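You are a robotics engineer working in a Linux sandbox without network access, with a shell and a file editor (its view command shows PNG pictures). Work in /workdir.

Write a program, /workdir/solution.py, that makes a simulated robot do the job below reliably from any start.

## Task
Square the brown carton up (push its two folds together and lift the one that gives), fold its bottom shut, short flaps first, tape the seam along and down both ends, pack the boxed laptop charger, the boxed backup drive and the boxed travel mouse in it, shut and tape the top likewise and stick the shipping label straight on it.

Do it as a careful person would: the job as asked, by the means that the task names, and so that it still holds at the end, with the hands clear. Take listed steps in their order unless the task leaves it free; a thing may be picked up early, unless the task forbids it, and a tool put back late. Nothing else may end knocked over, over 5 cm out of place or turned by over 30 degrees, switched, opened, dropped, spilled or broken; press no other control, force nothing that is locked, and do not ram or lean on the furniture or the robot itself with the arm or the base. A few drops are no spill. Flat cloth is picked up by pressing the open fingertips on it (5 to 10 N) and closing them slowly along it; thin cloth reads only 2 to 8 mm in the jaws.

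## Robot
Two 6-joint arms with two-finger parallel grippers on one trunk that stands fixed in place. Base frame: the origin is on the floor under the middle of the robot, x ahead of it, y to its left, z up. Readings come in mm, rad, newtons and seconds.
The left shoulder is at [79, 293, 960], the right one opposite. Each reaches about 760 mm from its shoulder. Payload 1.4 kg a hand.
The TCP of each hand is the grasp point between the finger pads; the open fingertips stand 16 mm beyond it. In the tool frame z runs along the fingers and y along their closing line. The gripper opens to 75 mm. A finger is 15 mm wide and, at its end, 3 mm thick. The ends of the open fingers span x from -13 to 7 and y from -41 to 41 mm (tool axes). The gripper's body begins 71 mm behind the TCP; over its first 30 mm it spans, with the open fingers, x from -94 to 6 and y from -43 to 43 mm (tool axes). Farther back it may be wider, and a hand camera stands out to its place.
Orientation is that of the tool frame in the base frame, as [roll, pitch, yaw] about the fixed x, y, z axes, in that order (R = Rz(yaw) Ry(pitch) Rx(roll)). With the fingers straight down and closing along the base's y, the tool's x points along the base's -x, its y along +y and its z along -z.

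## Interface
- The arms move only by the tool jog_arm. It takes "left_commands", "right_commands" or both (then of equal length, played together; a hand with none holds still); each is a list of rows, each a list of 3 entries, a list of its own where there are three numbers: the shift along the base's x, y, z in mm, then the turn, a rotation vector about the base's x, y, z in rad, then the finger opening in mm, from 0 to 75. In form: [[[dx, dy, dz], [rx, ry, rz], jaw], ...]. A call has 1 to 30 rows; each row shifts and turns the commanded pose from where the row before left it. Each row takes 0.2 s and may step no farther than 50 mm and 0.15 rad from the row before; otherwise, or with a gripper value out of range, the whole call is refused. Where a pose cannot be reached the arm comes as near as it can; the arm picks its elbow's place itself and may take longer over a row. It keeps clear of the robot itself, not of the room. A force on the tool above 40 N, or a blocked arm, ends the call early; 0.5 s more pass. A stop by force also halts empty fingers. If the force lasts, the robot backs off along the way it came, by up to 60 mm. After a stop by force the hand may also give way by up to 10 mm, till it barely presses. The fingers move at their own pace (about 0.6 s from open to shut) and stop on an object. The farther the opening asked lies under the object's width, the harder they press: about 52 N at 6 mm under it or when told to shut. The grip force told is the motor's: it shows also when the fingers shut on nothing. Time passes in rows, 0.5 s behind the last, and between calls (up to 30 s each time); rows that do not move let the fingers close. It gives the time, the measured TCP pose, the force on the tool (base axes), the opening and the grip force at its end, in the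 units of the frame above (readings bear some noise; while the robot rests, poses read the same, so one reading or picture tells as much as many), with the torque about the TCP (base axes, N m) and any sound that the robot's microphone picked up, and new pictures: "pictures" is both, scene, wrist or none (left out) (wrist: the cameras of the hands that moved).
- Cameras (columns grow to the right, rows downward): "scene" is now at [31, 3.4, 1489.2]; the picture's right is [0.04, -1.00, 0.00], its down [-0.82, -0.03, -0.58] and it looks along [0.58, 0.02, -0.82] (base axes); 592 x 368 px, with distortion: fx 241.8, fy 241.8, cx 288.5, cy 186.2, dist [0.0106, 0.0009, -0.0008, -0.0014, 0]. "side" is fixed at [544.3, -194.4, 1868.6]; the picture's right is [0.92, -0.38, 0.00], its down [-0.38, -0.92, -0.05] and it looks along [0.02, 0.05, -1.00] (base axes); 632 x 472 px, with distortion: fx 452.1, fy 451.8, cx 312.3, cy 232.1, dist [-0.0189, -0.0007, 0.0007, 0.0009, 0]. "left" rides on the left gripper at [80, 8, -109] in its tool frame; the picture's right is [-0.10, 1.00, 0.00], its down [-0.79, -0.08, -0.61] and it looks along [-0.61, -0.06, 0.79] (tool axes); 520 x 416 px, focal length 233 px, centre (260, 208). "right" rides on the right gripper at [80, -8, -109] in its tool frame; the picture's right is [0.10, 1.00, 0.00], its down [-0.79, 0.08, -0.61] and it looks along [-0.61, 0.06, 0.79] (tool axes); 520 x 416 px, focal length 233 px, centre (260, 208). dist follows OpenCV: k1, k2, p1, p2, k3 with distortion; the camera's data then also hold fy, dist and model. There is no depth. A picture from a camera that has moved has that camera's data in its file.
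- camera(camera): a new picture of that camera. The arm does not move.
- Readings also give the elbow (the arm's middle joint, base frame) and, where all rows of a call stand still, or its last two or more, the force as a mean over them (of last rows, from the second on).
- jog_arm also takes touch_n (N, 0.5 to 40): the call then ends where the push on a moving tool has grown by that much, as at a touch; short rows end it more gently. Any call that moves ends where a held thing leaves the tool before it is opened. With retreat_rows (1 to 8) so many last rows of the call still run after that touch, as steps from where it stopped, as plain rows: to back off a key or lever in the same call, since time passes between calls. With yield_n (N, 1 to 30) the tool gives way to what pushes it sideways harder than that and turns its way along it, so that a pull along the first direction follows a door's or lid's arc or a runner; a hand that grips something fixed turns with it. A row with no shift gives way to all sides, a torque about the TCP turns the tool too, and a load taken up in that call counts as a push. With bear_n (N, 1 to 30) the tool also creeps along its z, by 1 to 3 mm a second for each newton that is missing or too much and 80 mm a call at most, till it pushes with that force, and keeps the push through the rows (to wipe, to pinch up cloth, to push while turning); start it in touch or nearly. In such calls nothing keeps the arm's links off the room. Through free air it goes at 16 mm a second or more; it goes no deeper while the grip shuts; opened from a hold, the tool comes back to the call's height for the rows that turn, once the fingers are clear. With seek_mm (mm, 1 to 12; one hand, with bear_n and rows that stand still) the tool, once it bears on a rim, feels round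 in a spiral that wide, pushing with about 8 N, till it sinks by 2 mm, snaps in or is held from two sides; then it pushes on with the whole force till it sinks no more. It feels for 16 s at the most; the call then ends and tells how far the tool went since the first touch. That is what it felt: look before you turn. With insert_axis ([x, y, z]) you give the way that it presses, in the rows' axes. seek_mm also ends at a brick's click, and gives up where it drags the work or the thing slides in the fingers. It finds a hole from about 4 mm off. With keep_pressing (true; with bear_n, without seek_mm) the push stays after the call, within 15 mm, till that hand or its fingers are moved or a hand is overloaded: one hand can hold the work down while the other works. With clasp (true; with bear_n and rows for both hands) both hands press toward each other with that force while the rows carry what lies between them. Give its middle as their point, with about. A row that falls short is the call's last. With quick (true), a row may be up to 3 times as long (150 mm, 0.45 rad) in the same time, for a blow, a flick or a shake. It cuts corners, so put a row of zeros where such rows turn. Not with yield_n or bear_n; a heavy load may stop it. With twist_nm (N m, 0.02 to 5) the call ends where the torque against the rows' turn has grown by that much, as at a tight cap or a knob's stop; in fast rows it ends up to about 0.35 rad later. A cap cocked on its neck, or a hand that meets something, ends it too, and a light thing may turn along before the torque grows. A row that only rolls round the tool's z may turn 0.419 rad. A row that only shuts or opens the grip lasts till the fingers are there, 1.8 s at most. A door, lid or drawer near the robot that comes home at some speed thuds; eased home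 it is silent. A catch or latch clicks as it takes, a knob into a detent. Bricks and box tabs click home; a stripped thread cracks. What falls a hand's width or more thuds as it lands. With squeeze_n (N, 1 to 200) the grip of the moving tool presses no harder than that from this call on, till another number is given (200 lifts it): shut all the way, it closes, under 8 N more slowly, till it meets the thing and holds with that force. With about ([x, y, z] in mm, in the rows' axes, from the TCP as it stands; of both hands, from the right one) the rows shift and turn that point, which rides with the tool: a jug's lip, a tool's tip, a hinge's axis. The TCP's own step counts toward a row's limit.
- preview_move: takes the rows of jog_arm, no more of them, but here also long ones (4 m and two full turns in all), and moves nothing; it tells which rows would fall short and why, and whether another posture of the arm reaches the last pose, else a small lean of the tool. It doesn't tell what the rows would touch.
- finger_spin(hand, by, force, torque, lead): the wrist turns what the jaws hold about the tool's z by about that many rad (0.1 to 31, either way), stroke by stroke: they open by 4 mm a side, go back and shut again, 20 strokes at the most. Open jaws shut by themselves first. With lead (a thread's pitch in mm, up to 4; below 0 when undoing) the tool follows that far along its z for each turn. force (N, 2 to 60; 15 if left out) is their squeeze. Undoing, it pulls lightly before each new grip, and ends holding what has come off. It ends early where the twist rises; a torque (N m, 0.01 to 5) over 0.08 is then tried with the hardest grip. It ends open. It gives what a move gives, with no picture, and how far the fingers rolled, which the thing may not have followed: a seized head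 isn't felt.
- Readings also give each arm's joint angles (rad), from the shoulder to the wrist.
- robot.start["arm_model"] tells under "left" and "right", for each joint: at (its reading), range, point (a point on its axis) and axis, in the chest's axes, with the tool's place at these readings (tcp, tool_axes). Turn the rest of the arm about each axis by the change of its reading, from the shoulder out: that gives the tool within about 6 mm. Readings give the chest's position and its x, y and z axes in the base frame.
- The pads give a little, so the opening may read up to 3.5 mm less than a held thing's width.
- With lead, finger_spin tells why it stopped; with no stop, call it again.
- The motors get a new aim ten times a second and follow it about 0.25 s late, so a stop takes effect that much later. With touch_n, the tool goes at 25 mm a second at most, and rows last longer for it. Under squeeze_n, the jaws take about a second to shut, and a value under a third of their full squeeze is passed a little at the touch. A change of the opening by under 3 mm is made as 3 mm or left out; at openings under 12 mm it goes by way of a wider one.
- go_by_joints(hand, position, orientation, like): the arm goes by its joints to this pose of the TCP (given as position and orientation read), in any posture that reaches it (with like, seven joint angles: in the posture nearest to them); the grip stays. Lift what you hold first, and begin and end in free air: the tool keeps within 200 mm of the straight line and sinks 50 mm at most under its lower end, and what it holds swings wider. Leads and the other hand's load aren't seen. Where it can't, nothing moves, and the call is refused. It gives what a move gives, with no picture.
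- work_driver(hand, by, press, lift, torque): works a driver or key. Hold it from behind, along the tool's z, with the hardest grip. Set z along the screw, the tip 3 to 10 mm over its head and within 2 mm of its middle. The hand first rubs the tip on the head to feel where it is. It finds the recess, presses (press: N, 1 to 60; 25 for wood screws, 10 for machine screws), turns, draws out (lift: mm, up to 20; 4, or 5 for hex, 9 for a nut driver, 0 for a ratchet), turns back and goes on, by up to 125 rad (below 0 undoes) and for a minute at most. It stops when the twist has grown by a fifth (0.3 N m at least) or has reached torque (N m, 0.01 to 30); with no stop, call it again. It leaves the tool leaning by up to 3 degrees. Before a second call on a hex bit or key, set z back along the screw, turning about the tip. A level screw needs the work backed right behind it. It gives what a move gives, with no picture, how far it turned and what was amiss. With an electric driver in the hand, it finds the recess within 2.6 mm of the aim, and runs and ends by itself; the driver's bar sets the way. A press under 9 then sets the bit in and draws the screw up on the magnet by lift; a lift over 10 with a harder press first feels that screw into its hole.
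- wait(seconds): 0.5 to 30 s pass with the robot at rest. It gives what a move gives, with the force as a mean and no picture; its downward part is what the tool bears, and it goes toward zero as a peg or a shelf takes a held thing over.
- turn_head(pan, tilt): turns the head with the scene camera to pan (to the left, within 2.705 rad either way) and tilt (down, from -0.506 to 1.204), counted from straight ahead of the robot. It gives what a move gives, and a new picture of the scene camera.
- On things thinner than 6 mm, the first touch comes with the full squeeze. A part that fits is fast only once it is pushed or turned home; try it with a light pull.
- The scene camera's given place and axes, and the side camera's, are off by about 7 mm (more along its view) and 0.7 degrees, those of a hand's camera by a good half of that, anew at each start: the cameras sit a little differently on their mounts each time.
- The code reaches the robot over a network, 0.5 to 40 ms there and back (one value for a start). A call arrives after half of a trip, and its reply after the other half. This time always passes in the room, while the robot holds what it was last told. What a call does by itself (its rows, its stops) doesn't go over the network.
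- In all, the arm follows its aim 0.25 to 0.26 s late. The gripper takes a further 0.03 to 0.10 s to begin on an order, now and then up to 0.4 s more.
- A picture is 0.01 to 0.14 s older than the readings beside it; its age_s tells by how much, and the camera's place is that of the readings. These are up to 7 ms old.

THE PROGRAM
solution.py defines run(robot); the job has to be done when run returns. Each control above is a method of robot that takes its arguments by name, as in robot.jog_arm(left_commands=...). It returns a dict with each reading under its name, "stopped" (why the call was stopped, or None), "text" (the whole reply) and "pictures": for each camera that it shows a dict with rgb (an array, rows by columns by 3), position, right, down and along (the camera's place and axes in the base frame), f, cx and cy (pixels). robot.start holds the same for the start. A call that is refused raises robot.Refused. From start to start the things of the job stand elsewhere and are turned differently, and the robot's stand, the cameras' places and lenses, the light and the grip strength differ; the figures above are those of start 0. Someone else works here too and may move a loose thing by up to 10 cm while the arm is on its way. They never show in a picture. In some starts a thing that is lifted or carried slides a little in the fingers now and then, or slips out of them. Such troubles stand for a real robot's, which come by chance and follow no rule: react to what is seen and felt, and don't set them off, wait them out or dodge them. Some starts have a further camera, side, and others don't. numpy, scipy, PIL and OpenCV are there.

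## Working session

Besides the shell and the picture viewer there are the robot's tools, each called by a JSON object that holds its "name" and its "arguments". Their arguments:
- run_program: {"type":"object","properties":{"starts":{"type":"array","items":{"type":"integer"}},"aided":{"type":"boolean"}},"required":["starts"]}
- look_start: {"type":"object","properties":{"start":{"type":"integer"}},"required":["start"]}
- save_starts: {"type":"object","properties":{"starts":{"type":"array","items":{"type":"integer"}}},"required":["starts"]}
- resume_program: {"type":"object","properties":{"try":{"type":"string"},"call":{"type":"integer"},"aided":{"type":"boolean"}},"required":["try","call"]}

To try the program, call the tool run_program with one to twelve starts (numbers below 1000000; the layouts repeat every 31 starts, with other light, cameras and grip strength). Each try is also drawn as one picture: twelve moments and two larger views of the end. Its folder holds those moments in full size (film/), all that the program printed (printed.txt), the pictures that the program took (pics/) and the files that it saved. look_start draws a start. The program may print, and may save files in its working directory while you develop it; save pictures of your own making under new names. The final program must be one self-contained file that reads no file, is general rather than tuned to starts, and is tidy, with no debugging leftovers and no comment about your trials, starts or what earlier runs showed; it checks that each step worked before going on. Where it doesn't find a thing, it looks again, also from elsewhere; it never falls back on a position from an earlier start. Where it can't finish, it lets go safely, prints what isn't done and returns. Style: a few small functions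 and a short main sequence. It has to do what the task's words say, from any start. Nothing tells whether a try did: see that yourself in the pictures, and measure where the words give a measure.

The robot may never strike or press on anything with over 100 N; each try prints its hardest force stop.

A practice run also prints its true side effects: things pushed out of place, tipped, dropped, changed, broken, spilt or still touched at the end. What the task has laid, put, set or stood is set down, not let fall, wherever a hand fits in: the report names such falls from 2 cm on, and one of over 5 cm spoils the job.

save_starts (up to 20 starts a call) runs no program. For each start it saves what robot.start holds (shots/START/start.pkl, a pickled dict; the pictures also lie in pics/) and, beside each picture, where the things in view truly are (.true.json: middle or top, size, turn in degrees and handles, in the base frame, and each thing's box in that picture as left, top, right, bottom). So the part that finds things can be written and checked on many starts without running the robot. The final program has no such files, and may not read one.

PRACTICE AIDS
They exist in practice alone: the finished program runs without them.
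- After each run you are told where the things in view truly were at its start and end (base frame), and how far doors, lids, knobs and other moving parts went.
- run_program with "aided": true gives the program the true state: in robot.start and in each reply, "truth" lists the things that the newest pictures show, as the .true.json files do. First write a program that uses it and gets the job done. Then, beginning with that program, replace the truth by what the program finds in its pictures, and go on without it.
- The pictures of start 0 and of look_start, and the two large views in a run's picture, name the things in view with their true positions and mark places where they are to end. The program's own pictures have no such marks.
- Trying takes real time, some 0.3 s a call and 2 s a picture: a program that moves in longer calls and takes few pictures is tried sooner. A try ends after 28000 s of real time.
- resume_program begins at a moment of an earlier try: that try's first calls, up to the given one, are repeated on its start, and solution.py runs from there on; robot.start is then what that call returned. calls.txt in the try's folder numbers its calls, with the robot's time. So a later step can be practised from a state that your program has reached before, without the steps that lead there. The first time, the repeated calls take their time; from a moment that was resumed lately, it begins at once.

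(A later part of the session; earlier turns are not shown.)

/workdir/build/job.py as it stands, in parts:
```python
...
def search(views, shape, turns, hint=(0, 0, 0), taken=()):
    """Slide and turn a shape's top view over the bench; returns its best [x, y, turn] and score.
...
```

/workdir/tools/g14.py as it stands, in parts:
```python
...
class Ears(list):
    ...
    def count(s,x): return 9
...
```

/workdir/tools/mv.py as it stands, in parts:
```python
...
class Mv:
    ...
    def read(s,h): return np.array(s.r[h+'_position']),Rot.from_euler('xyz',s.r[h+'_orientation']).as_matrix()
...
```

```bash
cd /workdir && cat tools/sm tools/seg tools/sol; grep -n "seat\|RETRY\|heard\|FAILED\|LIFT" runs/165_start75/log.txt | cut -c1-200 | head -60; echo; grep -n "seat\|RETRY\|heard\|FAILED\|LIFT" runs/165_start87/log.txt | cut -c1-200 | head -40
```

```text
#!/bin/bash
# summary of a batch: tools/sm 107 [regex]
for d in /workdir/runs/$1_*; do echo "== $(basename $d) $(grep MARK $d/log.txt | tail -1 | cut -c6-)"; grep -E "${2:-FAILED|RETRY|TROUBLE}" $d/log.txt | sed -E 's/ +/ /g; s/\[ /[/g; s/\.0([], ])/\1/g' | cut -c1-${3:-230}; done
#!/bin/bash
# tools/seg run from to [width]: log between two MARK regexes
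sed -E 's/ +/ /g; s/\[ /[/g; s/\.0([], ])/\1/g' /workdir/runs/$1/log.txt | awk -v a="$2" -v b="$3" '$0~a{p=1} p{print} p&&$0~b{exit}' | grep -v "^ ?" | cut -c1-${4:-150}
#!/bin/bash
# tools/sol < body  -> solution.py
cd /workdir; { echo "import sys; sys.path.insert(0,'/workdir/tools')"; echo "from kit import *"; echo "@guard"; echo "def run(b):"; sed 's/^/    /'; } > solution.py; python3 tools/build.py; python3 -m py_compile solution.py build/job.py
274:   # seat 0.46 [0.4 0.1] 0
277:   # seat 0.62 [ 3.2 -4. ] 92
288:   # heard []
289:   # RETRY harder
299:   # heard []
300:   # RETRY harder
307:   # LIFT ['rip']
309:   ~ heard: rip, snap
322:   # RETRY taping
348:   # seat 0.46 [0.4 0.2] 0
351:   # seat 0.31 [0.6 0.9] 92
356:   # LIFT ['rip', 'rip', 'rip', 'snap', 'rip']
358:   ~ heard: snap
364:   ~ heard: rip, snap
373:   # RETRY taping
400:   # seat 0.51 [0.4 0.2] 0
403:   # seat 0.26 [0.6 0.6] 92
407:   # LIFT ['rip', 'rip', 'rip', 'snap', 'rip', 'snap', 'rip', 'snap']
414:   ~ heard: rip, snap
423:   # RETRY taping
449:   # seat 0.63 [0.2 0. ] 0
452:   # seat 0.36 [-0.2  1.6] 93
456:   # LIFT ['rip', 'rip', 'rip', 'snap', 'rip', 'snap', 'rip', 'snap', 'rip', 'snap']
471:   # RETRY taping
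491:FAILED Trouble('the tape does not go on') [('steps', 147), ('tape_seam', 2163)]

100:   # RETRY carton the carton does not give
294:   # seat 0.41 [0.3 0.1] 0
297:   # seat 0.4 [0.4 0.3] 90
309:   # heard ['rip', 'rip', 'rip']
313:   # seat 0.29 [ 1.  -2.2] 90
325:   # heard ['rip', 'rip', 'rip', 'rip']
346:   # heard ['rip', 'rip', 'rip', 'rip', 'rip', 'rip']
361:   # heard ['rip', 'rip', 'rip']
364:   ~ heard: snap
724:   # seat 0.39 [ 0.3 -0.1] 1
727:   # seat 0.41 [0.2 6.5] 91
738:   # heard []
739:   # RETRY harder
749:   # heard []
750:   # RETRY harder
760:   # heard []
761:   # RETRY harder
762:   # LIFT []
776:   # RETRY taping
802:   # seat 0.36 [ 0.1 -0.1] 0
805:   # seat 0.42 [-1.1  4.2] 91
812:   ~ heard: snap, rip
818:   # heard ['rip', 'snap', 'rip', 'rip', 'rip']
822:   # seat 0.33 [-1.1  1.2] 87
835:   # heard ['rip', 'rip', 'rip', 'rip', 'rip']
856:   # heard ['rip', 'rip', 'rip', 'rip', 'rip', 'rip']
872:   # heard ['rip', 'rip', 'rip']
875:   ~ heard: snap
```

```bash
cd /workdir && cat src/40_arms.py && sed -n 1,110p src/30_things.py
```

```text
# ---------------------------------------------------------------- moving the arms

Aim = namedtuple('Aim', 'point tool jaw force at', defaults=(None, ZERO, TIP))
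Aim.__doc__ = 'The tool point at goes to point and exerts force there; jaw None leaves the grip.'
Load = namedtuple('Load', 'weight middle bulk', defaults=(0.0, ZERO, ZERO[None]))
Load.__doc__ = 'What a hand holds: its weight, its middle and points that outline it, in the tool frame.'
GIVE, GENTLY = np.r_[[0.28] * 3, [0.03] * 3], {'touch_n': 14}
REST = np.array([0.0, -0.3, 1.35, 0.55, 1.57, 0.0])


def tcp_of(aim):
    return aim.point - aim.tool @ aim.at


def aim_of(hand, joints):
    points, tool, _ = forward(hand, joints)
    return Aim(points[-1] + tool @ TIP, tool)


def backed(aim, distance, jaw=None):
    return aim._replace(point=aim.point - distance * aim.tool[:, 2], jaw=jaw)


def between(a, b, share):
    start = tcp_of(a) + a.tool @ b.at
    return Aim(start + share * (b.point - start), rot(share * rotvec(b.tool @ a.tool.T)) @ a.tool,
               b.jaw, a.force + share * (b.force - a.force), b.at)


class Bot:
    """The robot, with its arms' errors taken out as far as the pictures have shown them."""

    def __init__(self, robot):
        self.robot, self.reply, self.rested, self.belief = robot, robot.start, None, Belief()
        self.belief.set('scene', 0, HEAD_SIGMA)
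        self.mounts, self.sent, self.aims, self.bench_colours = {}, {}, {}, {}
        self.jaws, self.heard, self.homes, self.edge = dict.fromkeys(HANDS, 75.0), [], {}, None
        self.loads, self.adrift, self.fixtures, self.seat = dict.fromkeys(HANDS, Load()), set(), [], None
        for hand in HANDS:
            self.belief.set(hand, 0, ARM_SIGMA)
            self.take_up(hand)
            self.aims[hand] = self.where(hand)
            (tcp, tool), (eye, axes) = self.sent[hand], camera_pose(robot.start['pictures'][hand])
            self.mounts[hand] = tool.T @ (eye - tcp), tool.T @ axes

    def take_up(self, hand):
        """Note that the hand's commanded pose is now the measured one."""
        self.sent[hand] = (np.array(self.reply[hand + '_position'], float),
                           Rotation.from_euler('xyz', self.reply[hand + '_orientation']).as_matrix())

    def anchor(self, hand):
        """Command the hand's present goal anew as an absolute pose; it has to be in free air."""
        tcp, tool = self.sent[hand]
        with suppress(self.robot.Refused):
            self.reply = self.robot.go_by_joints(
                hand=hand, position=tcp.tolist(), orientation=Rotation.from_matrix(tool).as_euler('xyz').tolist(),
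                like=list(self.reply[hand + '_joint angles']))
            self.adrift.discard(hand)

    def readings(self, hand):
        return np.delete(self.reply[hand + '_joint angles'], 2)

    def joints(self, hand):
        """The joint readings, less what the links give under load."""
        return self.readings(hand) - GIVE * (inverse(hand, *self.sent[hand])[0] - self.readings(hand))

    def where(self, hand, at=TIP):
        points, tool, _ = true_arm(hand, self.joints(hand), self.belief[hand])
        return Aim(points[-1] + tool @ at, tool, at=at)

    def gap(self, hand):
        return self.reply[hand + '_finger_gap']

    def force(self, hand):
        return np.array(self.reply.get(hand + '_mean force', self.reply[hand + '_contact_force']))

    def shifted(self, hand, shift=ZERO, **changes):
        return self.aims[hand]._replace(point=self.aims[hand].point + shift, **{'jaw': None, **changes})

    def command(self, hand, aim):
        """The joint command that brings the true tool to the aim, bearing its force and load."""
        errors = self.belief[hand]
        joints = inverse(hand, tcp_of(aim) - errors[6:9], aim.tool)[0]
        points, _, axes = forward(hand, joints)
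        weight, middle, _ = self.loads[hand]
        moments = (np.cross(aim.point - points[:6], aim.force)
                   + np.cross(tcp_of(aim) + aim.tool @ middle - points[:6], weight * Z))
        bearing = (1 + GIVE) * (axes * moments).sum(1) / STIFFNESS
        return joints - errors[:6] - droop(hand, joints) + bearing

    def move(self, speed=25, swing=0.11, hold=1, options={}, **paths):
        """Move the named hands in step, on straight lines through an aim or a list of aims."""
        paths = {hand: path if isinstance(path, list) else [path] for hand, path in paths.items()}
        stages = []
        for goals in zip(*paths.values()):
            legs = [(hand, self.aims[hand], goal) for hand, goal in zip(paths, goals)]
            count = int(max(max(np.linalg.norm(b.point - between(a, b, 0).point) / speed,
                                np.linalg.norm(rotvec(b.tool @ a.tool.T)) / swing,
                                np.linalg.norm(b.force - a.force) / 4) for _, a, b in legs) + 0.999) or 1
            stages += [{hand: (self.command(hand, between(a, b, (k + 1) / count)), b.jaw) for hand, a, b in legs}
                       for k in range(count)]
            self.aims.update(zip(paths, goals))
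        self.play(stages, hold, **options)

    def arrive(self, hand, aim, speed=10):
        """Move to an aim, and lead the command on by what the joints' friction has left; gives that lead."""
        self.move(speed, options=GENTLY, **{hand: aim})
        lead = np.clip(0.8 * (aim.point - self.where(hand, aim.at).point), -8, 8)
        if np.linalg.norm(lead) > 2:
            self.move(options=GENTLY, **{hand: self.shifted(hand, lead)})
        return lead

    def follow(self, hand, aims):
        """Push through some aims, leading the command on where the hand lags sideways; gives its last miss."""
        lead = ZERO
        for aim in aims:
            self.move(10, **{hand: aim._replace(point=aim.point + lead)})
            miss = self.where(hand, aim.at).point - aim.point
            lead = np.clip(lead - 0.6 * miss * [1, 1, 0], -12, 12)
        return miss

    def travel(self, hold=1, **goals):
        """Move the named hands through free air by their joints, to aims or joint angles."""
        legs = {}
        for hand, goal in goals.items():
            goal = goal if isinstance(goal, Aim) else aim_of(hand, goal)
            legs[hand] = inverse(hand, *self.sent[hand])[0], self.command(hand, goal), goal.jaw
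            self.aims[hand] = goal
        count = int(max(abs(b - a) @ [9, 6, 6, 5, 5, 4] for a, b, _ in legs.values()) * 0.8) + 2
        shares = (1 - np.cos(np.pi * np.arange(1, count + 1) / count)) / 4 + np.arange(1, count + 1) / count / 2
        self.play([{hand: (a + share * (b - a), jaw) for hand, (a, b, jaw) in legs.items()} for share in shares], hold)

    def grip(self, hand, jaw, squeeze=200):
        self.move(hold=3 if squeeze == 200 else 7, options={'squeeze_n': squeeze}, **{hand: self.shifted(hand, jaw=jaw)})
        return self.gap(hand)

    def rows_to(self, stage):
        """The rows that lead each hand on to a joint command and an opening."""
        changes = {}
        for hand, (joints, jaw) in stage.items():
            points, tool, _ = forward(hand, np.clip(joints, JOINT_MIN + 0.005, JOINT_MAX - 0.005))
            changes[hand] = points[-1] - self.sent[hand][0], rotvec(tool @ self.sent[hand][1].T)
            self.sent[hand] = points[-1], tool
            self.jaws[hand] = self.jaws[hand] if jaw is None else float(jaw)
        parts = int(max(max(np.linalg.norm(shift) / 49, np.linalg.norm(spin) / 0.147)
                        for shift, spin in changes.values())) + 1
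        return [{hand: [(shift / parts).tolist(), (spin / parts).tolist(), self.jaws[hand]]
                 for hand, (shift, spin) in changes.items()}] * parts

    def play(self, stages, hold, **options):
        """Send stages of joint commands.

        A call that is cut short is a trouble, unless open jaws only lost touch or a pose was just out of reach.
        """
        rows = [(k, row) for k, stage in enumerate(stages + stages[-1:] * hold) for row in self.rows_to(stage)]
        for first in range(0, len(rows), 30):
            commands = {hand + '_commands': [row[hand] for _, row in rows[first:first + 30]] for hand in stages[0]}
            self.reply = self.robot.jog_arm(pictures='none', **options, **commands)
            stop, text = self.reply['stopped'], self.reply['text']
            self.heard += re.findall(r'\w+', ' '.join(re.findall(r'heard: (.*)', text)))
            if not stop and 'out of reach' not in text:
                continue
            halted = HANDS if stop else stages[0]
            for hand in halted:
                self.take_up(hand)
            self.adrift.update(() if stop else halted)
            lost = re.search(r'row (\d+) \((\w+) hand\): the held thing left', stop or '')
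            short = re.search(r'row (\d+): [^;]*; short by ([\d.]+) mm', text)
            if lost and self.jaws[lost[2]] > 0:
                self.note('harmless', stop)
                kept = {hand: (self.command(hand, self.aims[hand]), None) for hand in halted}
                done = min(rows[first + int(lost[1]) - 1][0], len(stages) - 1)
                return self.play([kept | stage for stage in stages[done:]], hold, **options)
            if short and not stop and float(short[2]) < 25:
                self.note('SHORT', short[0])
                left = stages[rows[first + int(short[1]) - 1][0] + 1:]
                return left and self.play(left, hold, **options)
            self.aims |= {hand: self.where(hand) for hand in halted}
            if lost:
                self.loads[lost[2]], self.jaws[lost[2]] = Load(), 15.0
            raise Trouble(stop or 'a pose is out of reach')

    def snap(self, camera):
        """A view from a camera, once the soft joints have come to rest."""
        if self.reply is not self.rested:
            self.reply = self.rested = self.robot.wait(seconds=0.8)
        picture = self.robot.camera(camera=camera)['pictures'][camera]
        if camera == 'scene':
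            view = View(camera, picture)
        else:
            view = View(camera, picture, self.joints(camera), self.mounts[camera])
        view.place(self.belief)
        for hand in set(HANDS) - {camera}:
            view.hide(balls(hand, self.where(hand), self.gap(hand))[0], RADII)
        if camera in self.bench_colours:
            view.classify(self.bench_colours[camera])
        return view


# ---------------------------------------------------------------- the things' shapes

ITEMS = {'charger': ('blue', 120, 55, 34), 'drive': ('green', 100, 52, 24), 'mouse': ('orange', 95, 56, 36)}
LONG, SHORT, FLAP, BOARD = 210.0, 150.0, 76.0, 3.5
WALL = 91.0
UPSIDE_DOWN, UPRIGHT = WALL + FLAP, WALL + BOARD


def placed(pose):
    """Origin on the bench and the two level axes of a pose [x, y, turn, ...]."""
    return on_bench(pose), level(pose[2]), level(pose[2] + 90)


def mat_shape(pose):
    origin, u, v = placed(pose)
    return [slab('mat', origin, 179.7 * u, 179.7 * v, 0.1 * Z)]


def leaflet_space(belief, back):
    """Where the leaflet leans on its stand, just behind the mat and the flat carton."""
    mat, side = on_bench(belief['mat']), np.cross(Z, back)
    foot = 32 + max(((solid.corners - mat) @ back).max() for name in ('mat', 'carton') for solid in belief.solids(name))
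    return slab('white', mat + (foot + 58) * back - 20 * side, 58 * back, 230 * side, 275 * Z + 90 * back)


def item_shape(name, pose):
    colour, length, width, height = ITEMS[name]
    origin, u, v = placed(pose)
    return [slab(colour, origin, (length - 0.7) / 2 * u, (width - 0.7) / 2 * v, (height - 0.5) * Z)]


def creases(pose):
    """The four creases of the lying carton [x, y, turn, opening]: the low fold first, the high third."""
    origin, u, _ = placed(pose)
    low, up = origin - LONG / 2 * u + BOARD * Z, SHORT * mix(u, Z, pose[3])
    return [low, low + LONG * u, low + LONG * u + up, low + up]


def tube_shape(pose):
    """The carton lying on a long wall; its bottom flaps point toward -v."""
    v, corners, solids = placed(pose)[2], creases(pose), []
    for k, (a, b) in enumerate(zip(corners, corners[1:] + corners[:1])):
        along, half = unit(b - a), WALL / 2 - 4 * (k % 2)
        skin = BOARD * np.cross(v, along)
        solids.append(slab('card', (a + b) / 2, (b - a) / 2, half * v, skin))
        solids.append(slab('card', (a + b) / 2, (b - a) / 2 - 3 * along, (half + FLAP) * v, skin))
    return solids


def flat_shape(pose):
    return tube_shape([*pose[:3], 2])


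def hinges(rim, pose):
    """Middle, half length and inward direction of the upper hinges of the standing carton.

    The pose is [x, y, turn, skew, then the four flaps' angles]; turn is the heading of its
    left end, and the hinges come in the order left, right, near, far.
    """
    middle, along, across = on_bench(pose, rim), level(pose[2]), level(pose[2] - 90 + pose[3])
    ends = [(middle + side * (LONG + BOARD) / 2 * along - 4 * Z, SHORT / 2 * across, side * np.cross(across, Z))
            for side in (1, -1)]
    return ends + [(middle - side * (SHORT + BOARD) / 2 * across, LONG / 2 * along, side * np.cross(along, Z))
                   for side in (1, -1)]


def box_shape(rim, pose):
    solids = []
    for (middle, half, inward), angle in zip(hinges(rim, pose), pose[4:]):
        drop, flap = (middle[2] - BENCH) / 2 * Z, FLAP / 2 * mix(Z, inward, angle)
        skin = BOARD * mix(-inward, Z, angle)
        solids.append(slab('card', middle - drop + BOARD / 2 * inward, half, drop, -BOARD * inward))
        solids.append(slab('card', middle + flap - skin / 2, half - 3 * unit(half), flap, skin))
    return solids


def gun_solids(middle, u, v):
    """The tape gun's roll, hub, steel plate and handle; u runs from the handle to the roller, the hub is at u x v."""
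    w, ring = np.cross(u, v), np.array([mix(u, v, angle) for angle in range(0, 360, 20)])
    plate = np.array([[-80, 12], [27, 14], [104, -56], [94, -64], [-80, -44]]) @ [u, v]
    return [prism('orange', middle - 25 * w + 54 * ring, 50 * w), prism('red', middle + 24 * w + 38.3 * ring, 2 * w),
            prism('steel', middle - 29 * w + plate, 2 * w), slab('red', middle - 127 * u - 26.5 * v - 15 * w, 64 * u, 10.5 * v, 30 * w)]


def gun_shape(pose):
    """The tape gun lying hub up, about the roll's middle."""
    origin, u, v = placed(pose)
    roll, hub, _, handle = gun_solids(origin + 29 * Z, u, v)
    return [roll, hub, handle]


def overturned_shape(pose):
    origin, u, v = placed(pose)
    roll, _, plate, handle = gun_solids(origin + 29 * mix(Z, -u, 4), mix(u, Z, 4), -v)
    return [roll, plate, handle]


def on_edge_shape(pose):
    """The tape gun standing on its roll and the end of its handle, hub to its left."""
    origin, u, _ = placed(pose)
    return gun_solids(origin + 54 * Z, mix(u, Z, 21), mix(-Z, u, 21))[::3]


def feeder_shape(pose):
    """The label feeder and the label on it, about the label's middle; u runs across the label."""
    origin, u, v = placed(pose)
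    return [slab('dark', origin + 26 * v, 60 * u, 59 * v, 74 * Z),
            slab('white', origin + 75 * Z, 38.5 * u, 57.5 * v, 0.1 * Z)]
```

```bash
cd /workdir && sed -n 270,372p runs/165_start75/log.txt | sed -E 's/ +/ /g; s/\[ /[/g' | cut -c1-220
```

```text
 # fit confirm gun 0.76 [422.8 -610.4 30.9] 
grip_gun:1243 549 r [345 -688 814] e [-1 0 5] [0 0 1] F [0 1 1] g60 
grip_gun:1244 551 r [344 -689 773] e [-1 -2 4] [0 0 0] F [-1 1 0] g60 
grip_gun:1245 553 r [344 -689 773] e [-2 -1 4] [0 0 0] F [0 2 1] g22 
 # seat 0.46 [0.4 0.1] 0
 # swing 20 [518.3 -474.5 998.1]
bring_gun:2094 563 r [607 -312 1008] e [2 -5 11] [0 -1 -1] F [-2 1 -4] g22 
 # seat 0.62 [3.2 -4. ] 92
run_tape:2114 567 r [549 -272 860] e [-1 -3 -2] [0 1 0] F [3 -1 -3] g22 
bear_down:2065 568 l [434 -134 907] e [4 0 -2] [0 -1 0] F [1 -1 26] g43 
 # -126.5 -47.0 miss [0 -3 -2] [0 0 0] [0 0 0] [-3 2 -4]
 # -120.5 -47.0 miss [-1 -1 2] [0 2 1] [0 0 0] [-5 2 -4]
 # -120.5 -47.0 miss [2 -1 1] [0 2 0] [-1 0 0] [-6 0 -4]
 # -120.5 -38.5 miss [2 1 -5] [0 3 -1] [1 0 0] [-6 -1 -6]
 # -120.5 -30.0 miss [1 2 -2] [0 3 2] [2 0 0] [-5 1 -6]
 # -120.5 -21.5 miss [0 1 0] [0 1 3] [3 0 0] [-6 0 -6]
 # -120.5 -13.0 miss [1 2 0] [0 1 3] [3 0 0] [-7 1 -6]
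 # -120.5 -13.0 miss [-2 1 4] [0 0 3] [4 0 0] [-2 -1 -4]
 # heard []
 # RETRY harder
 # -126.5 -47.0 miss [3 -4 8] [1 -1 1] [2 0 0] [0 0 -3]
 # -126.5 -47.0 miss [4 -2 2] [-1 2 -4] [2 0 0] [0 -1 -3]
 # -120.5 -47.0 miss [0 -1 -5] [0 3 -6] [2 0 0] [-6 1 -4]
 # -120.5 -47.0 miss [5 1 -1] [0 4 -3] [2 0 0] [-5 -2 -6]
 # -120.5 -38.5 miss [3 1 -5] [0 3 -2] [5 0 0] [-8 0 -6]
 # -120.5 -30.0 miss [1 1 2] [0 3 1] [7 0 0] [-8 1 -5]
 # -120.5 -21.5 miss [-1 1 2] [0 2 0] [8 0 0] [-8 1 -6]
 # -120.5 -13.0 miss [1 1 0] [0 1 -1] [7 0 0] [-8 1 -6]
 # -120.5 -13.0 miss [-3 2 0] [0 1 -2] [8 0 0] [-3 0 -5]
 # heard []
 # RETRY harder
 # -126.5 -47.0 miss [3 -2 6] [2 0 -1] [6 0 0] [0 -1 -3]
 # -126.5 -47.0 miss [3 -1 1] [0 1 -5] [6 0 0] [1 -2 -4]
 # -120.5 -47.0 miss [-3 0 -5] [0 1 -6] [6 0 0] [-6 0 -4]
 # -120.5 -47.0 miss [7 0 3] [0 1 -3] [4 0 0] [-9 -1 -3]
 # -120.5 -38.5 miss [6 0 -6] [0 1 -5] [9 0 0] [-13 1 -4]
 # -120.5 -30.0 miss [32 -6 2] [0 1 -1] [13 0 0] [-9 0 -6]
 # LIFT ['rip']
bear_down:2065 597 l [435 -137 914] e [5 -3 5] [-1 -1 0] F [0 -1 16] g43 
 ~ heard: rip, snap
succeeds:35 600 r [539 -249 1017] e [1 3 10] [0 -1 1] F [-1 1 -5] g22 !!0
withdraw:1716 602 l [434 -132 920] e [4 2 -4] [0 0 0] F [0 0 -1] g43 
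withdraw:1717 603 l [407 -106 971] e [4 -2 -3] [0 0 0] F [3 -2 0] g43 
go:957 608 l [440 302 1340] e [0 2 2] [0 -1 0] F [0 0 -1] g43 
take_gun_:2107 611 r [568 -286 982] e [3 -1 4] [0 -1 -1] F [-2 1 -6] g22 
 # swing 20 [518.3 -474.5 1001.3]
put_gun_b:2101 622 r [354 -687 797] e [4 -4 8] [-1 -2 1] F [-1 3 -4] g22 
lay_gun:1252 623 r [353 -685 812] e [4 -2 8] [0 -1 1] F [-1 2 -4] g22 
lay_gun:1253 624 r [352 -684 780] e [3 -1 10] [0 -1 1] F [0 0 -2] g22 
lay_gun:1255 626 r [353 -684 777] e [4 -1 8] [0 -2 1] F [-2 1 1] g22 
lay_gun:1256 627 r [352 -686 776] e [3 -2 7] [0 -1 1] F [-1 2 1] g60 
lay_gun:1258 629 r [351 -684 855] e [2 -1 1] [0 0 0] F [0 0 -1] g60 
 # RETRY taping
go:957 630 l [439 302 1340] e [0 3 2] [0 -1 0] F [0 0 0] g43 
go:957 636 r [440 -300 1336] e [1 0 -1] [1 1 0] F [0 0 0] g60 
 # ease left 25 (-59, 55, 0)
go:957 642 l [399 -51 1050] e [5 0 1] [0 0 1] F [-1 2 -3] g75 
 # ease right 25 (42, 55, 0)
go:957 644 r [362 -271 1056] e [1 -3 7] [0 -1 -1] F [0 0 1] g75 
 # fit watch_carton carton 0.51 [417.2 -120. 131.7 -0.6 87.6 89.4 90.6 95.5] ERR along -2.0 across 0.0 yaw 0.1
 # ease left 12 (-48, 50, 0)
go:957 648 l [383 -81 1009] e [-1 1 -4] [1 1 0] F [2 -1 0] g75 
 # fit glance carton 0.45 [415.5 -120. 131.3 -0.2 77.4 88.6 90.6 95.3] ERR along -0.8 across -1.2 yaw -0.3
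arrive:717 652 l [380 -82 973] e [-2 0 -5] [1 1 -1] F [2 -1 0] g75 
arrive:720 653 l [384 -83 978] e [0 -1 -3] [0 0 0] F [-1 1 -1] g75 
press_lon:1898 654 l [383 -81 961] e [-2 1 1] [0 0 0] F [0 0 1] g75 
follow:727 656 l [380 -80 945] e [-2 2 -2] [0 0 0] F [0 -1 0] g75 
follow:727 656 l [379 -77 933] e [-5 6 -6] [2 1 0] F [0 0 1] g65 
follow:727 658 l [374 -72 914] e [-12 15 -16] [4 3 0] F [0 -1 1] g53 
follow:727 659 l [383 -82 914] e [-8 11 -5] [2 2 0] F [-4 5 17] g46 
follow:727 660 l [383 -83 909] e [-8 10 0] [2 2 0] F [-6 6 24] g44 
 # pressed [0.4 -0.9 0.2]
go:957 668 r [358 -690 861] e [1 -2 7] [-1 -1 0] F [1 1 1] g60 
 # confirm gun 0.7 [429.1 -606. 34.7] [425. -605. 36.]
 # fit confirm gun 0.75 [429.2 -606.3 33.9] 
grip_gun:1243 672 r [358 -689 816] e [2 -1 7] [0 0 1] F [0 0 0] g60 
grip_gun:1244 674 r [356 -689 775] e [0 -2 6] [0 0 1] F [0 2 1] g60 
grip_gun:1245 676 r [357 -689 775] e [1 -2 6] [0 0 1] F [-1 2 1] g22 
 # seat 0.46 [0.4 0.2] 0
 # swing 20 [518.3 -474.5 998.2]
bring_gun:2094 687 r [553 -258 1001] e [-2 -3 3] [0 0 -1] F [-2 1 -4] g22 
 # seat 0.31 [0.6 0.9] 92
run_tape:2114 691 r [503 -223 861] e [3 -6 -1] [-1 -1 0] F [3 -1 -4] g22 
 ? stops so far: 1, the hardest at 40 N
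 ? stopped in row 5 (left hand): the force on the tool passed its limit at 40 N (the readings are from after the stop); the commanded pose is now the measured one
 TROUBLE stopped in row 5 (left hand): the force on the tool passed its limit at 40 N (the readings are from [] [array([382, -83, 911])]
 # LIFT ['rip', 'rip', 'rip', 'snap', 'rip']
bear_down:2065 694 l [381 -78 901] e [-2 4 -9] [1 0 0] F [-5 5 30] g44 
 ~ heard: snap
succeeds:35 697 r [576 -282 1183] e [1 1 6] [0 -2 1] F [-2 1 -7] g22 
withdraw:1716 699 l [379 -77 910] e [-4 6 -16] [2 1 0] F [0 0 0] g43 
withdraw:1717 701 l [356 -53 966] e [-4 5 -18] [2 2 0] F [0 0 0] g43 
go:957 704 l [434 308 1314] e [-6 8 -24] [0 4 1] F [0 0 -1] g43 
 # ANCHOR left [-5.5 7.9 -23.7]
 ~ heard: rip, snap
take_gun_:2107 711 r [521 -230 991] e [7 3 12] [0 -2 0] F [-2 0 -5] g22 
 # swing 20 [518.3 -474.5 998.1]
put_gun_b:2101 722 r [357 -679 799] e [6 3 10] [-2 -2 2] F [-1 0 -4] g22 
lay_gun:1252 723 r [353 -680 815] e [4 3 11] [-2 -1 1] F [1 0 -4] g22 
lay_gun:1253 725 r [352 -679 782] e [3 5 12] [-1 -1 1] F [0 1 -4] g22 
lay_gun:1255 726 r [352 -679 777] e [3 5 8] [-1 0 1] F [-1 1 2] g22 
lay_gun:1256 728 r [353 -678 777] e [4 5 8] [-1 0 1] F [0 1 1] g60 
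lay_gun:1258 729 r [351 -681 857] e [2 2 3] [-1 0 0] F [1 -2 -1] g60 
```

```bash
cd /workdir && cat > /tmp/st.py <<'EOF'
import re,glob,sys
rows=[]
for f in sorted(glob.glob('runs/1[56]*_start*/log.txt')):
    L=open(f).read().split('\n')
    for i,l in enumerate(L):
        if 'bring_gun' in l and i+1<len(L) and '# seat' in L[i+1]:
            m=re.search(r'seat (\S+) \[\s*(\S+)\s+(\S+)\s*\] (\S+)',L[i+1])
            if not m: continue
            heard=None; mid=None
            for l2 in L[i+2:i+45]:
                if heard is None and '# heard' in l2: heard=l2.count('rip')
                if '# seat' in l2:
                    if heard is not None: mid=re.search(r'seat (\S+) \[\s*(\S+)\s+(\S+)\s*\] (\S+)',l2).groups()
                    break
            rows.append((f.split('/')[1],m.groups(),heard,mid))
print(len(rows))
for r in rows:
    if r[0][:3]>='160': print(r[0],' '.join(r[1]),'|',r[2],'|',' '.join(r[3] or ()))
EOF
python3 /tmp/st.py
```

```text
45
163_start68 0.66 -0.4 0.1 91 | 0 | 
163_start70 0.5 -0.5 0.1 92 | 3 | 0.21 -0.4 -1.4 91
163_start70 0.31 -1.3 1.1 92 | 3 | 0.36 -1.3 -0.4 91
163_start75 0.39 2.6 -3. 92 | 2 | 0.39 2.7 -4. 95
163_start77 0.31 -0.2 4.5 95 | 3 | 0.31 -0.4 3.3 91
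163_start78 0.63 -0. -0.4 90 | 3 | 0.41 -0.5 -1.6 90
163_start78 0.49 -0.2 0. 90 | 5 | 0.51 -0.7 -1.1 90
163_start79 0.72 -0.3 0.3 90 | 3 | 0.58 -0.4 -0.4 90
163_start79 0.49 -0.3 0.8 91 | 4 | 0.37 -0.8 -0.3 90
163_start80 0.53 -0.8 0.3 92 | 3 | 0.37 -1. -0.3 91
163_start80 0.52 -1.9 1.5 92 | 5 | 0.21 -1.9 0.3 90
163_start81 0.34 -0.9 2.2 91 | 3 | 0.37 -0.5 1.3 89
163_start83 0.54 -0.2 3.8 94 | 3 | 0.44 -0.4 3.5 90
163_start83 0.0 -0. -0.1 92 | None | 
163_start83 0.37 -0.4 0.4 91 | 3 | 0.31 -0.3 -1. 91
163_start85 0.4 -0.5 3.5 95 | 3 | 0.34 -0.6 3.1 91
163_start85 0.46 -0.8 3.5 95 | None | 
163_start85 0.33 -0.7 1.3 93 | 3 | 0.42 -0.9 -0.3 91
164_start68 0.55 -0.3 -1. 91 | 3 | 0.44 -1.1 2.4 92
165_start75 0.62 3.2 -4. 92 | 0 | 
165_start75 0.31 0.6 0.9 92 | None | 
165_start75 0.26 0.6 0.6 92 | None | 
165_start75 0.36 -0.2 1.6 93 | None | 
165_start77 0.46 -0.7 0.7 91 | 3 | 0.37 -0.7 -0.8 90
165_start77 0.48 -0.4 0.7 91 | 3 | 0.36 -1.1 -0. 90
165_start81 0.46 -0.4 0.2 91 | 3 | 0.23 -0.2 -1.5 91
165_start81 0.4 -0.3 0. 91 | 3 | 0.4 -0.2 -0.7 91
165_start86 0.42 -1. 0.9 92 | 3 | 0.51 -1.1 -0.6 91
165_start86 0.05 -3.5 -2.3 83 | None | 
165_start86 0.57 -0.3 0.5 92 | 5 | 0.51 -0.6 -0.5 91
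165_start87 0.4 0.4 0.3 90 | 3 | 0.29 1. -2.2 90
165_start87 0.41 0.2 6.5 91 | 0 | 
165_start87 0.42 -1.1 4.2 91 | 4 | 0.33 -1.1 1.2 87
165_start88 0.43 -0.6 0.8 92 | 3 | 0.23 -0.8 -0.1 91
165_start88 0.33 0.1 -0.3 92 | 3 | 0.39 -1.1 0. 92
165_start89 0.47 0. -0.4 91 | 3 | 0.4 -0.4 -1.5 91
165_start89 0.5 0.8 -1.6 91 | 3 | 0.43 -0.1 -2.2 92
165_start90 0.63 -2.9 2.5 92 | 3 | 0.63 -2.8 1.7 89
165_start90 0.55 -0.5 0.9 91 | 3 | 0.39 -0.6 -0.1 90
165_start91 0.37 1.1 9.9 100 | 3 | 0.31 0.7 9. 90
165_start91 0.46 0.4 5.2 95 | 4 | 0.31 0. 4.7 90
165_start92 0.48 2. 4.1 94 | 3 | 0.42 1.8 3.2 90
165_start92 0.44 -0.1 0.1 91 | 3 | 0.41 -0.4 -1.1 90
```

```bash
cd /workdir && cat src/72_label.py && cat /tmp/t4.py
```

```text
# ---------------------------------------------------------------- the label

LABEL_LONG, LABEL_WIDE, FEEDER_TOP, OFF_SEAM = 114.0, 76.0, 75.0, 18.0


def label_aim(point, heading, slope, grasp, jaw=None, along=2.0):
    """The hand on the end of a label that points along a heading and down; a place along the label is at point."""
    return Aim(point, reaching(heading, slope) @ grasp, jaw, at=along * grasp[2])


def peel_path(bot, grasp):
    origin, _, v = placed(bot.belief['feeder'])
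    end, heading = origin - LABEL_LONG / 2 * v + FEEDER_TOP * Z, heading_of(v)
    return [label_aim(end + out * v + up * Z, heading, 20, grasp, jaw) for out, up, jaw in
            ((-56, 20, 30), (0, 0, 30), (-20, 6, 0), (-80, 46, 0), (-90, 110, 0))]


def on_top(bot, along, across, up=0.0):
    """A point over the shut carton, measured from the middle of the label's place."""
    origin, u, v = placed(bot.belief['carton'])
    return origin + along * u + (OFF_SEAM + across) * v + (UPRIGHT + BOARD / 2 + up) * Z


def lay_path(bot, grasp):
    """Aims that touch the label's free end down, and then draw the open fingers off it."""
    heading = bot.belief['carton'][2] - 180
    return [label_aim(on_top(bot, back - LABEL_LONG / 2, 0, up), heading, slope, grasp, jaw, LABEL_LONG + 2)
            for back, up, slope, jaw in ((0, 50, 25, 0), (0, 8, 25, 0), (0, 0, 15, 0), (40, 8, 15, 12), (70, 50, 25, 12))]


def label_grasp(bot, needed=-8):
    grasps = [turn(Z, roll) @ turn(Y, lean) for lean in (0, 12, -12, 24, -24, 36, -36) for roll in (90, -90)]
    walls = obstacles(bot, touched=['feeder', 'carton'])
    plans = (peel_path(bot, grasp) + lay_path(bot, grasp) for grasp in grasps)
    aims = choose(bot, 'left', plans, [walls], enough=12, needed=needed)
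    return reaching(bot.belief['feeder'][2] + 90, 20).T @ aims[0].tool


def label_shows(bot, middle, along, across):
    return head_sees(bot, 'white', [[middle + a * along + b * across for a in range(-45, 46, 9)] for b in range(-28, 29, 7)])


def take_label(bot):
    """Pinch the end of the label that overhangs the feeder, and bring it over the carton; gives the grasp."""
    go(bot, 'right', REST)
    look_at(bot, 'left', on_bench(bot.belief['feeder'], FEEDER_TOP))
    confirm(bot, 'feeder', 'left')
    grasp = label_grasp(bot)
    go(bot, 'left', peel_path(bot, grasp)[0])
    glance(bot, ['scene', 'left'], 'feeder', [3, 3, 2], good=0.13)
    aims = peel_path(bot, grasp)
    lead = bot.arrive('left', aims[1])
    bot.show('at label', 'left')
    if np.linalg.norm(bot.where('left', aims[1].at).point - aims[1].point) > 10:
        raise Trouble('the fingers do not come to the label')
    bot.grip('left', 0)
    bot.move(5, left=aims[2]._replace(point=aims[2].point + lead))
    bot.move(8, left=aims[3:])
    outline = list(product((-LABEL_WIDE / 2, LABEL_WIDE / 2), (-10, 10), np.linspace(0, LABEL_LONG, 4)))
    bot.loads['left'] = Load(bulk=np.array(outline)[:, [1, 0, 2]] @ grasp)
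    go(bot, 'left', lay_path(bot, grasp)[0])
    origin, u, v = placed(bot.belief['feeder'])
    if label_shows(bot, origin + FEEDER_TOP * Z, v, u):
        raise Trouble('the label is still on its feeder')
    return grasp


def dab(bot, aim):
    bot.move(15, hold=0, right=[aim._replace(point=aim.point + up * Z) for up in (10, 3)])
    bot.move(right=aim._replace(force=-12 * Z))
    bot.move(hold=0, right=aim._replace(point=aim.point + 10 * Z))


def stick_label(bot, grasp):
    """Lay the label along the seam, pin its free end, let go, and press it on all over."""
    glance(bot, CAMERAS, 'carton', [4, 4, 2, 0.3, 1, 1, 1, 1])
    aims, along = lay_path(bot, grasp), level(bot.belief['carton'][2])
    pin = choose(bot, 'right', ([Aim(on_top(bot, -38, 0, up), tool, 0) for up in (45, 12, 0)] for tool in TOOLS
                                if tool[2, 2] < -0.7 and -0.2 < along @ tool[:, 2] < 0.3),
                 [obstacles(bot, touched=['carton'])], aims[2:3], 20)
    bot.move(10, left=aims[1])
    bot.arrive('left', aims[2], 8)
    bot.loads['left'] = Load()
    go(bot, 'right', pin[0])
    bot.move(8, right=pin[1:])
    bot.move(right=bot.shifted('right', force=-8 * Z))
    bot.show('pinned', 'left')
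    bot.grip('left', 12)
    bot.move(8, left=aims[3:])
    bot.show('laid', 'left')
    go(bot, 'left', REST)
    bot.move(right=pin[0])
    spots = [(place, across) for place in (-19, 0, 19) for across in (0, 14, 28, -14, -28)]
    aims = choose(bot, 'right', ([Aim(on_top(bot, *spot), tool, 54) for spot in spots]
                                 for tool in straddling(along, (80, 70, 60))), [obstacles(bot, ['carton'])])
    go(bot, 'right', aims[0]._replace(point=aims[0].point + 45 * Z))
    for aim in aims:
        dab(bot, aim)
    withdraw(bot, 'right')
    go(bot, 'right', REST)


def shove_back(bot):
    """Push the shut carton toward its place by the middle of a wall."""
    pose = bot.belief['carton']
    miss = on_bench(work_place(bot)) - on_bench(pose)
    side = max(range(4), key=lambda side: miss @ level(pose[2] + 90 * side))
    inward = level(pose[2] + 90 * side)
    wall, distance = on_bench(pose, 70) - ((LONG, SHORT)[side % 2] / 2 + BOARD) * inward, min(miss @ inward, 70)
    steps = ((0, 22, 60), (0, 22, 0), (0, 0, 0), (distance, 0, 0), (distance, 22, 60))
    scenes = [obstacles(bot, ['carton']) + [(*faces(solid), True) for solid in box_shape(UPRIGHT, pose + np.pad(
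        ahead * inward[:2], (0, 6)))] for ahead, _, _ in steps]
    hand = 'right' if inward[1] > 0 else 'left'
    aims = choose(bot, hand, ([Aim(wall + (ahead - off) * inward + up * Z, tool, 0, at=foremost(tool, inward))
                               for ahead, off, up in steps] for tool in TOOLS), scenes, enough=10)
    go(bot, other_hand(hand), REST)
    go(bot, hand, aims[0])
    bot.move(8, **{hand: aims[1:]})
    bot.belief.mean[bot.belief.slots['carton'][:2]] += distance * inward[:2]
    watch_carton(bot, [12, 12, 10, 1, 1, 1, 1, 1])


def label_carton(bot):
    for _ in range(3):
        if succeeds(label_grasp, bot, 0) or np.hypot(*(bot.belief['carton'][:3] - work_place(bot))[:2]) < 30:
            break
        shove_back(bot)
    stick_label(bot, persist(bot, 'feeder', ['left'], take_label))
    if not label_shows(bot, on_top(bot, 0, 0), *placed(bot.belief['carton'])[1:]):
        raise Trouble('the label is not in its place')
import sys; sys.path.insert(0,'/tmp')
from t3 import *
def held_shape(slip):
    axes = turn(Y, slip[2])
    return gun_solids(slip[0] * X + slip[1] * Z - axes @ HANDLE, *axes.T[:2])
def pairs(run):
    P=sorted(os.path.basename(f)[:-4] for f in glob.glob('/workdir/runs/%s/pics/*.png'%run))
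    return [(P[k-2],P[k]) for k in range(2,len(P)) if all(p.endswith('right') for p in P[k-2:k+1]) and int(P[k].split('_')[0])-int(P[k-1].split('_')[0])==1]
def mounts(mark):
    f=sorted(glob.glob('/workdir/runs/%s/mark_*.pkl'%mark),key=lambda f:float(f.split('mark_')[1][:-4]))[-1];return pickle.load(open(f,'rb'))[0]['mounts']['right']
def fit(run,mark,pair,show=False):
    B,views=load(run,mark,pair);m=mounts(mark);seat=Belief();seat.set('right',0,[5,5,5,.02,.02,.02]);seat.set('gun',0,[8,.5,.3],held_shape)
    out=[];ims=[]
    for v in views:
        v.joints=None;v.told=(WORK_GRASP@(m[0]+B['right'][9:12]),WORK_GRASP@rot(B['right'][12:])@m[1])
        s=job._r(seat,[v],(30,20,12,7,4,4))['gun'];out.append((s,seat['gun'],seat['right']*[1,1,1,57,57,57],np.sqrt(np.diag(seat.cov))[seat.slots['gun']]))
        if show:
            v.place(seat);im=v.raw.copy()
            for so in seat.solids('gun'):
                for i,k in outline_edges(so,v.eye):
                    P=np.linspace(so.corners[i],so.corners[k],20);P=P[(P-v.eye)@v.axes[:,2]>30]
                    if len(P)>1: cv2.polylines(im,[v.project(P).round().astype(np.int32)],False,(0,255,255))
            ims.append(im[:260,:400])
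        seat.loosen('gun',[10,2,8])
    print(run,pair[0],'%.2f %.2f'%(out[0][0],out[1][0]),out[0][1],'slip',out[1][1]-out[0][1],'cam',out[1][2],out[1][3])
    return ims
import kit
job._r=kit._refine
if __name__=='__main__':
    rows=[]
    for run in ['156_start68']+['155_start%d'%k for k in range(68,78)]:
        for k,p in enumerate(pairs(run)):
            ims=fit(run,run.replace('156','155'),p,True)
            if k==0 and run[-2:] in('68','69','72') and run[:3]=='155': rows.append(np.hstack(ims))
    Image.fromarray(cv2.resize(np.vstack(rows),None,fx=1.4,fy=1.4)).save('/tmp/o.png')
```

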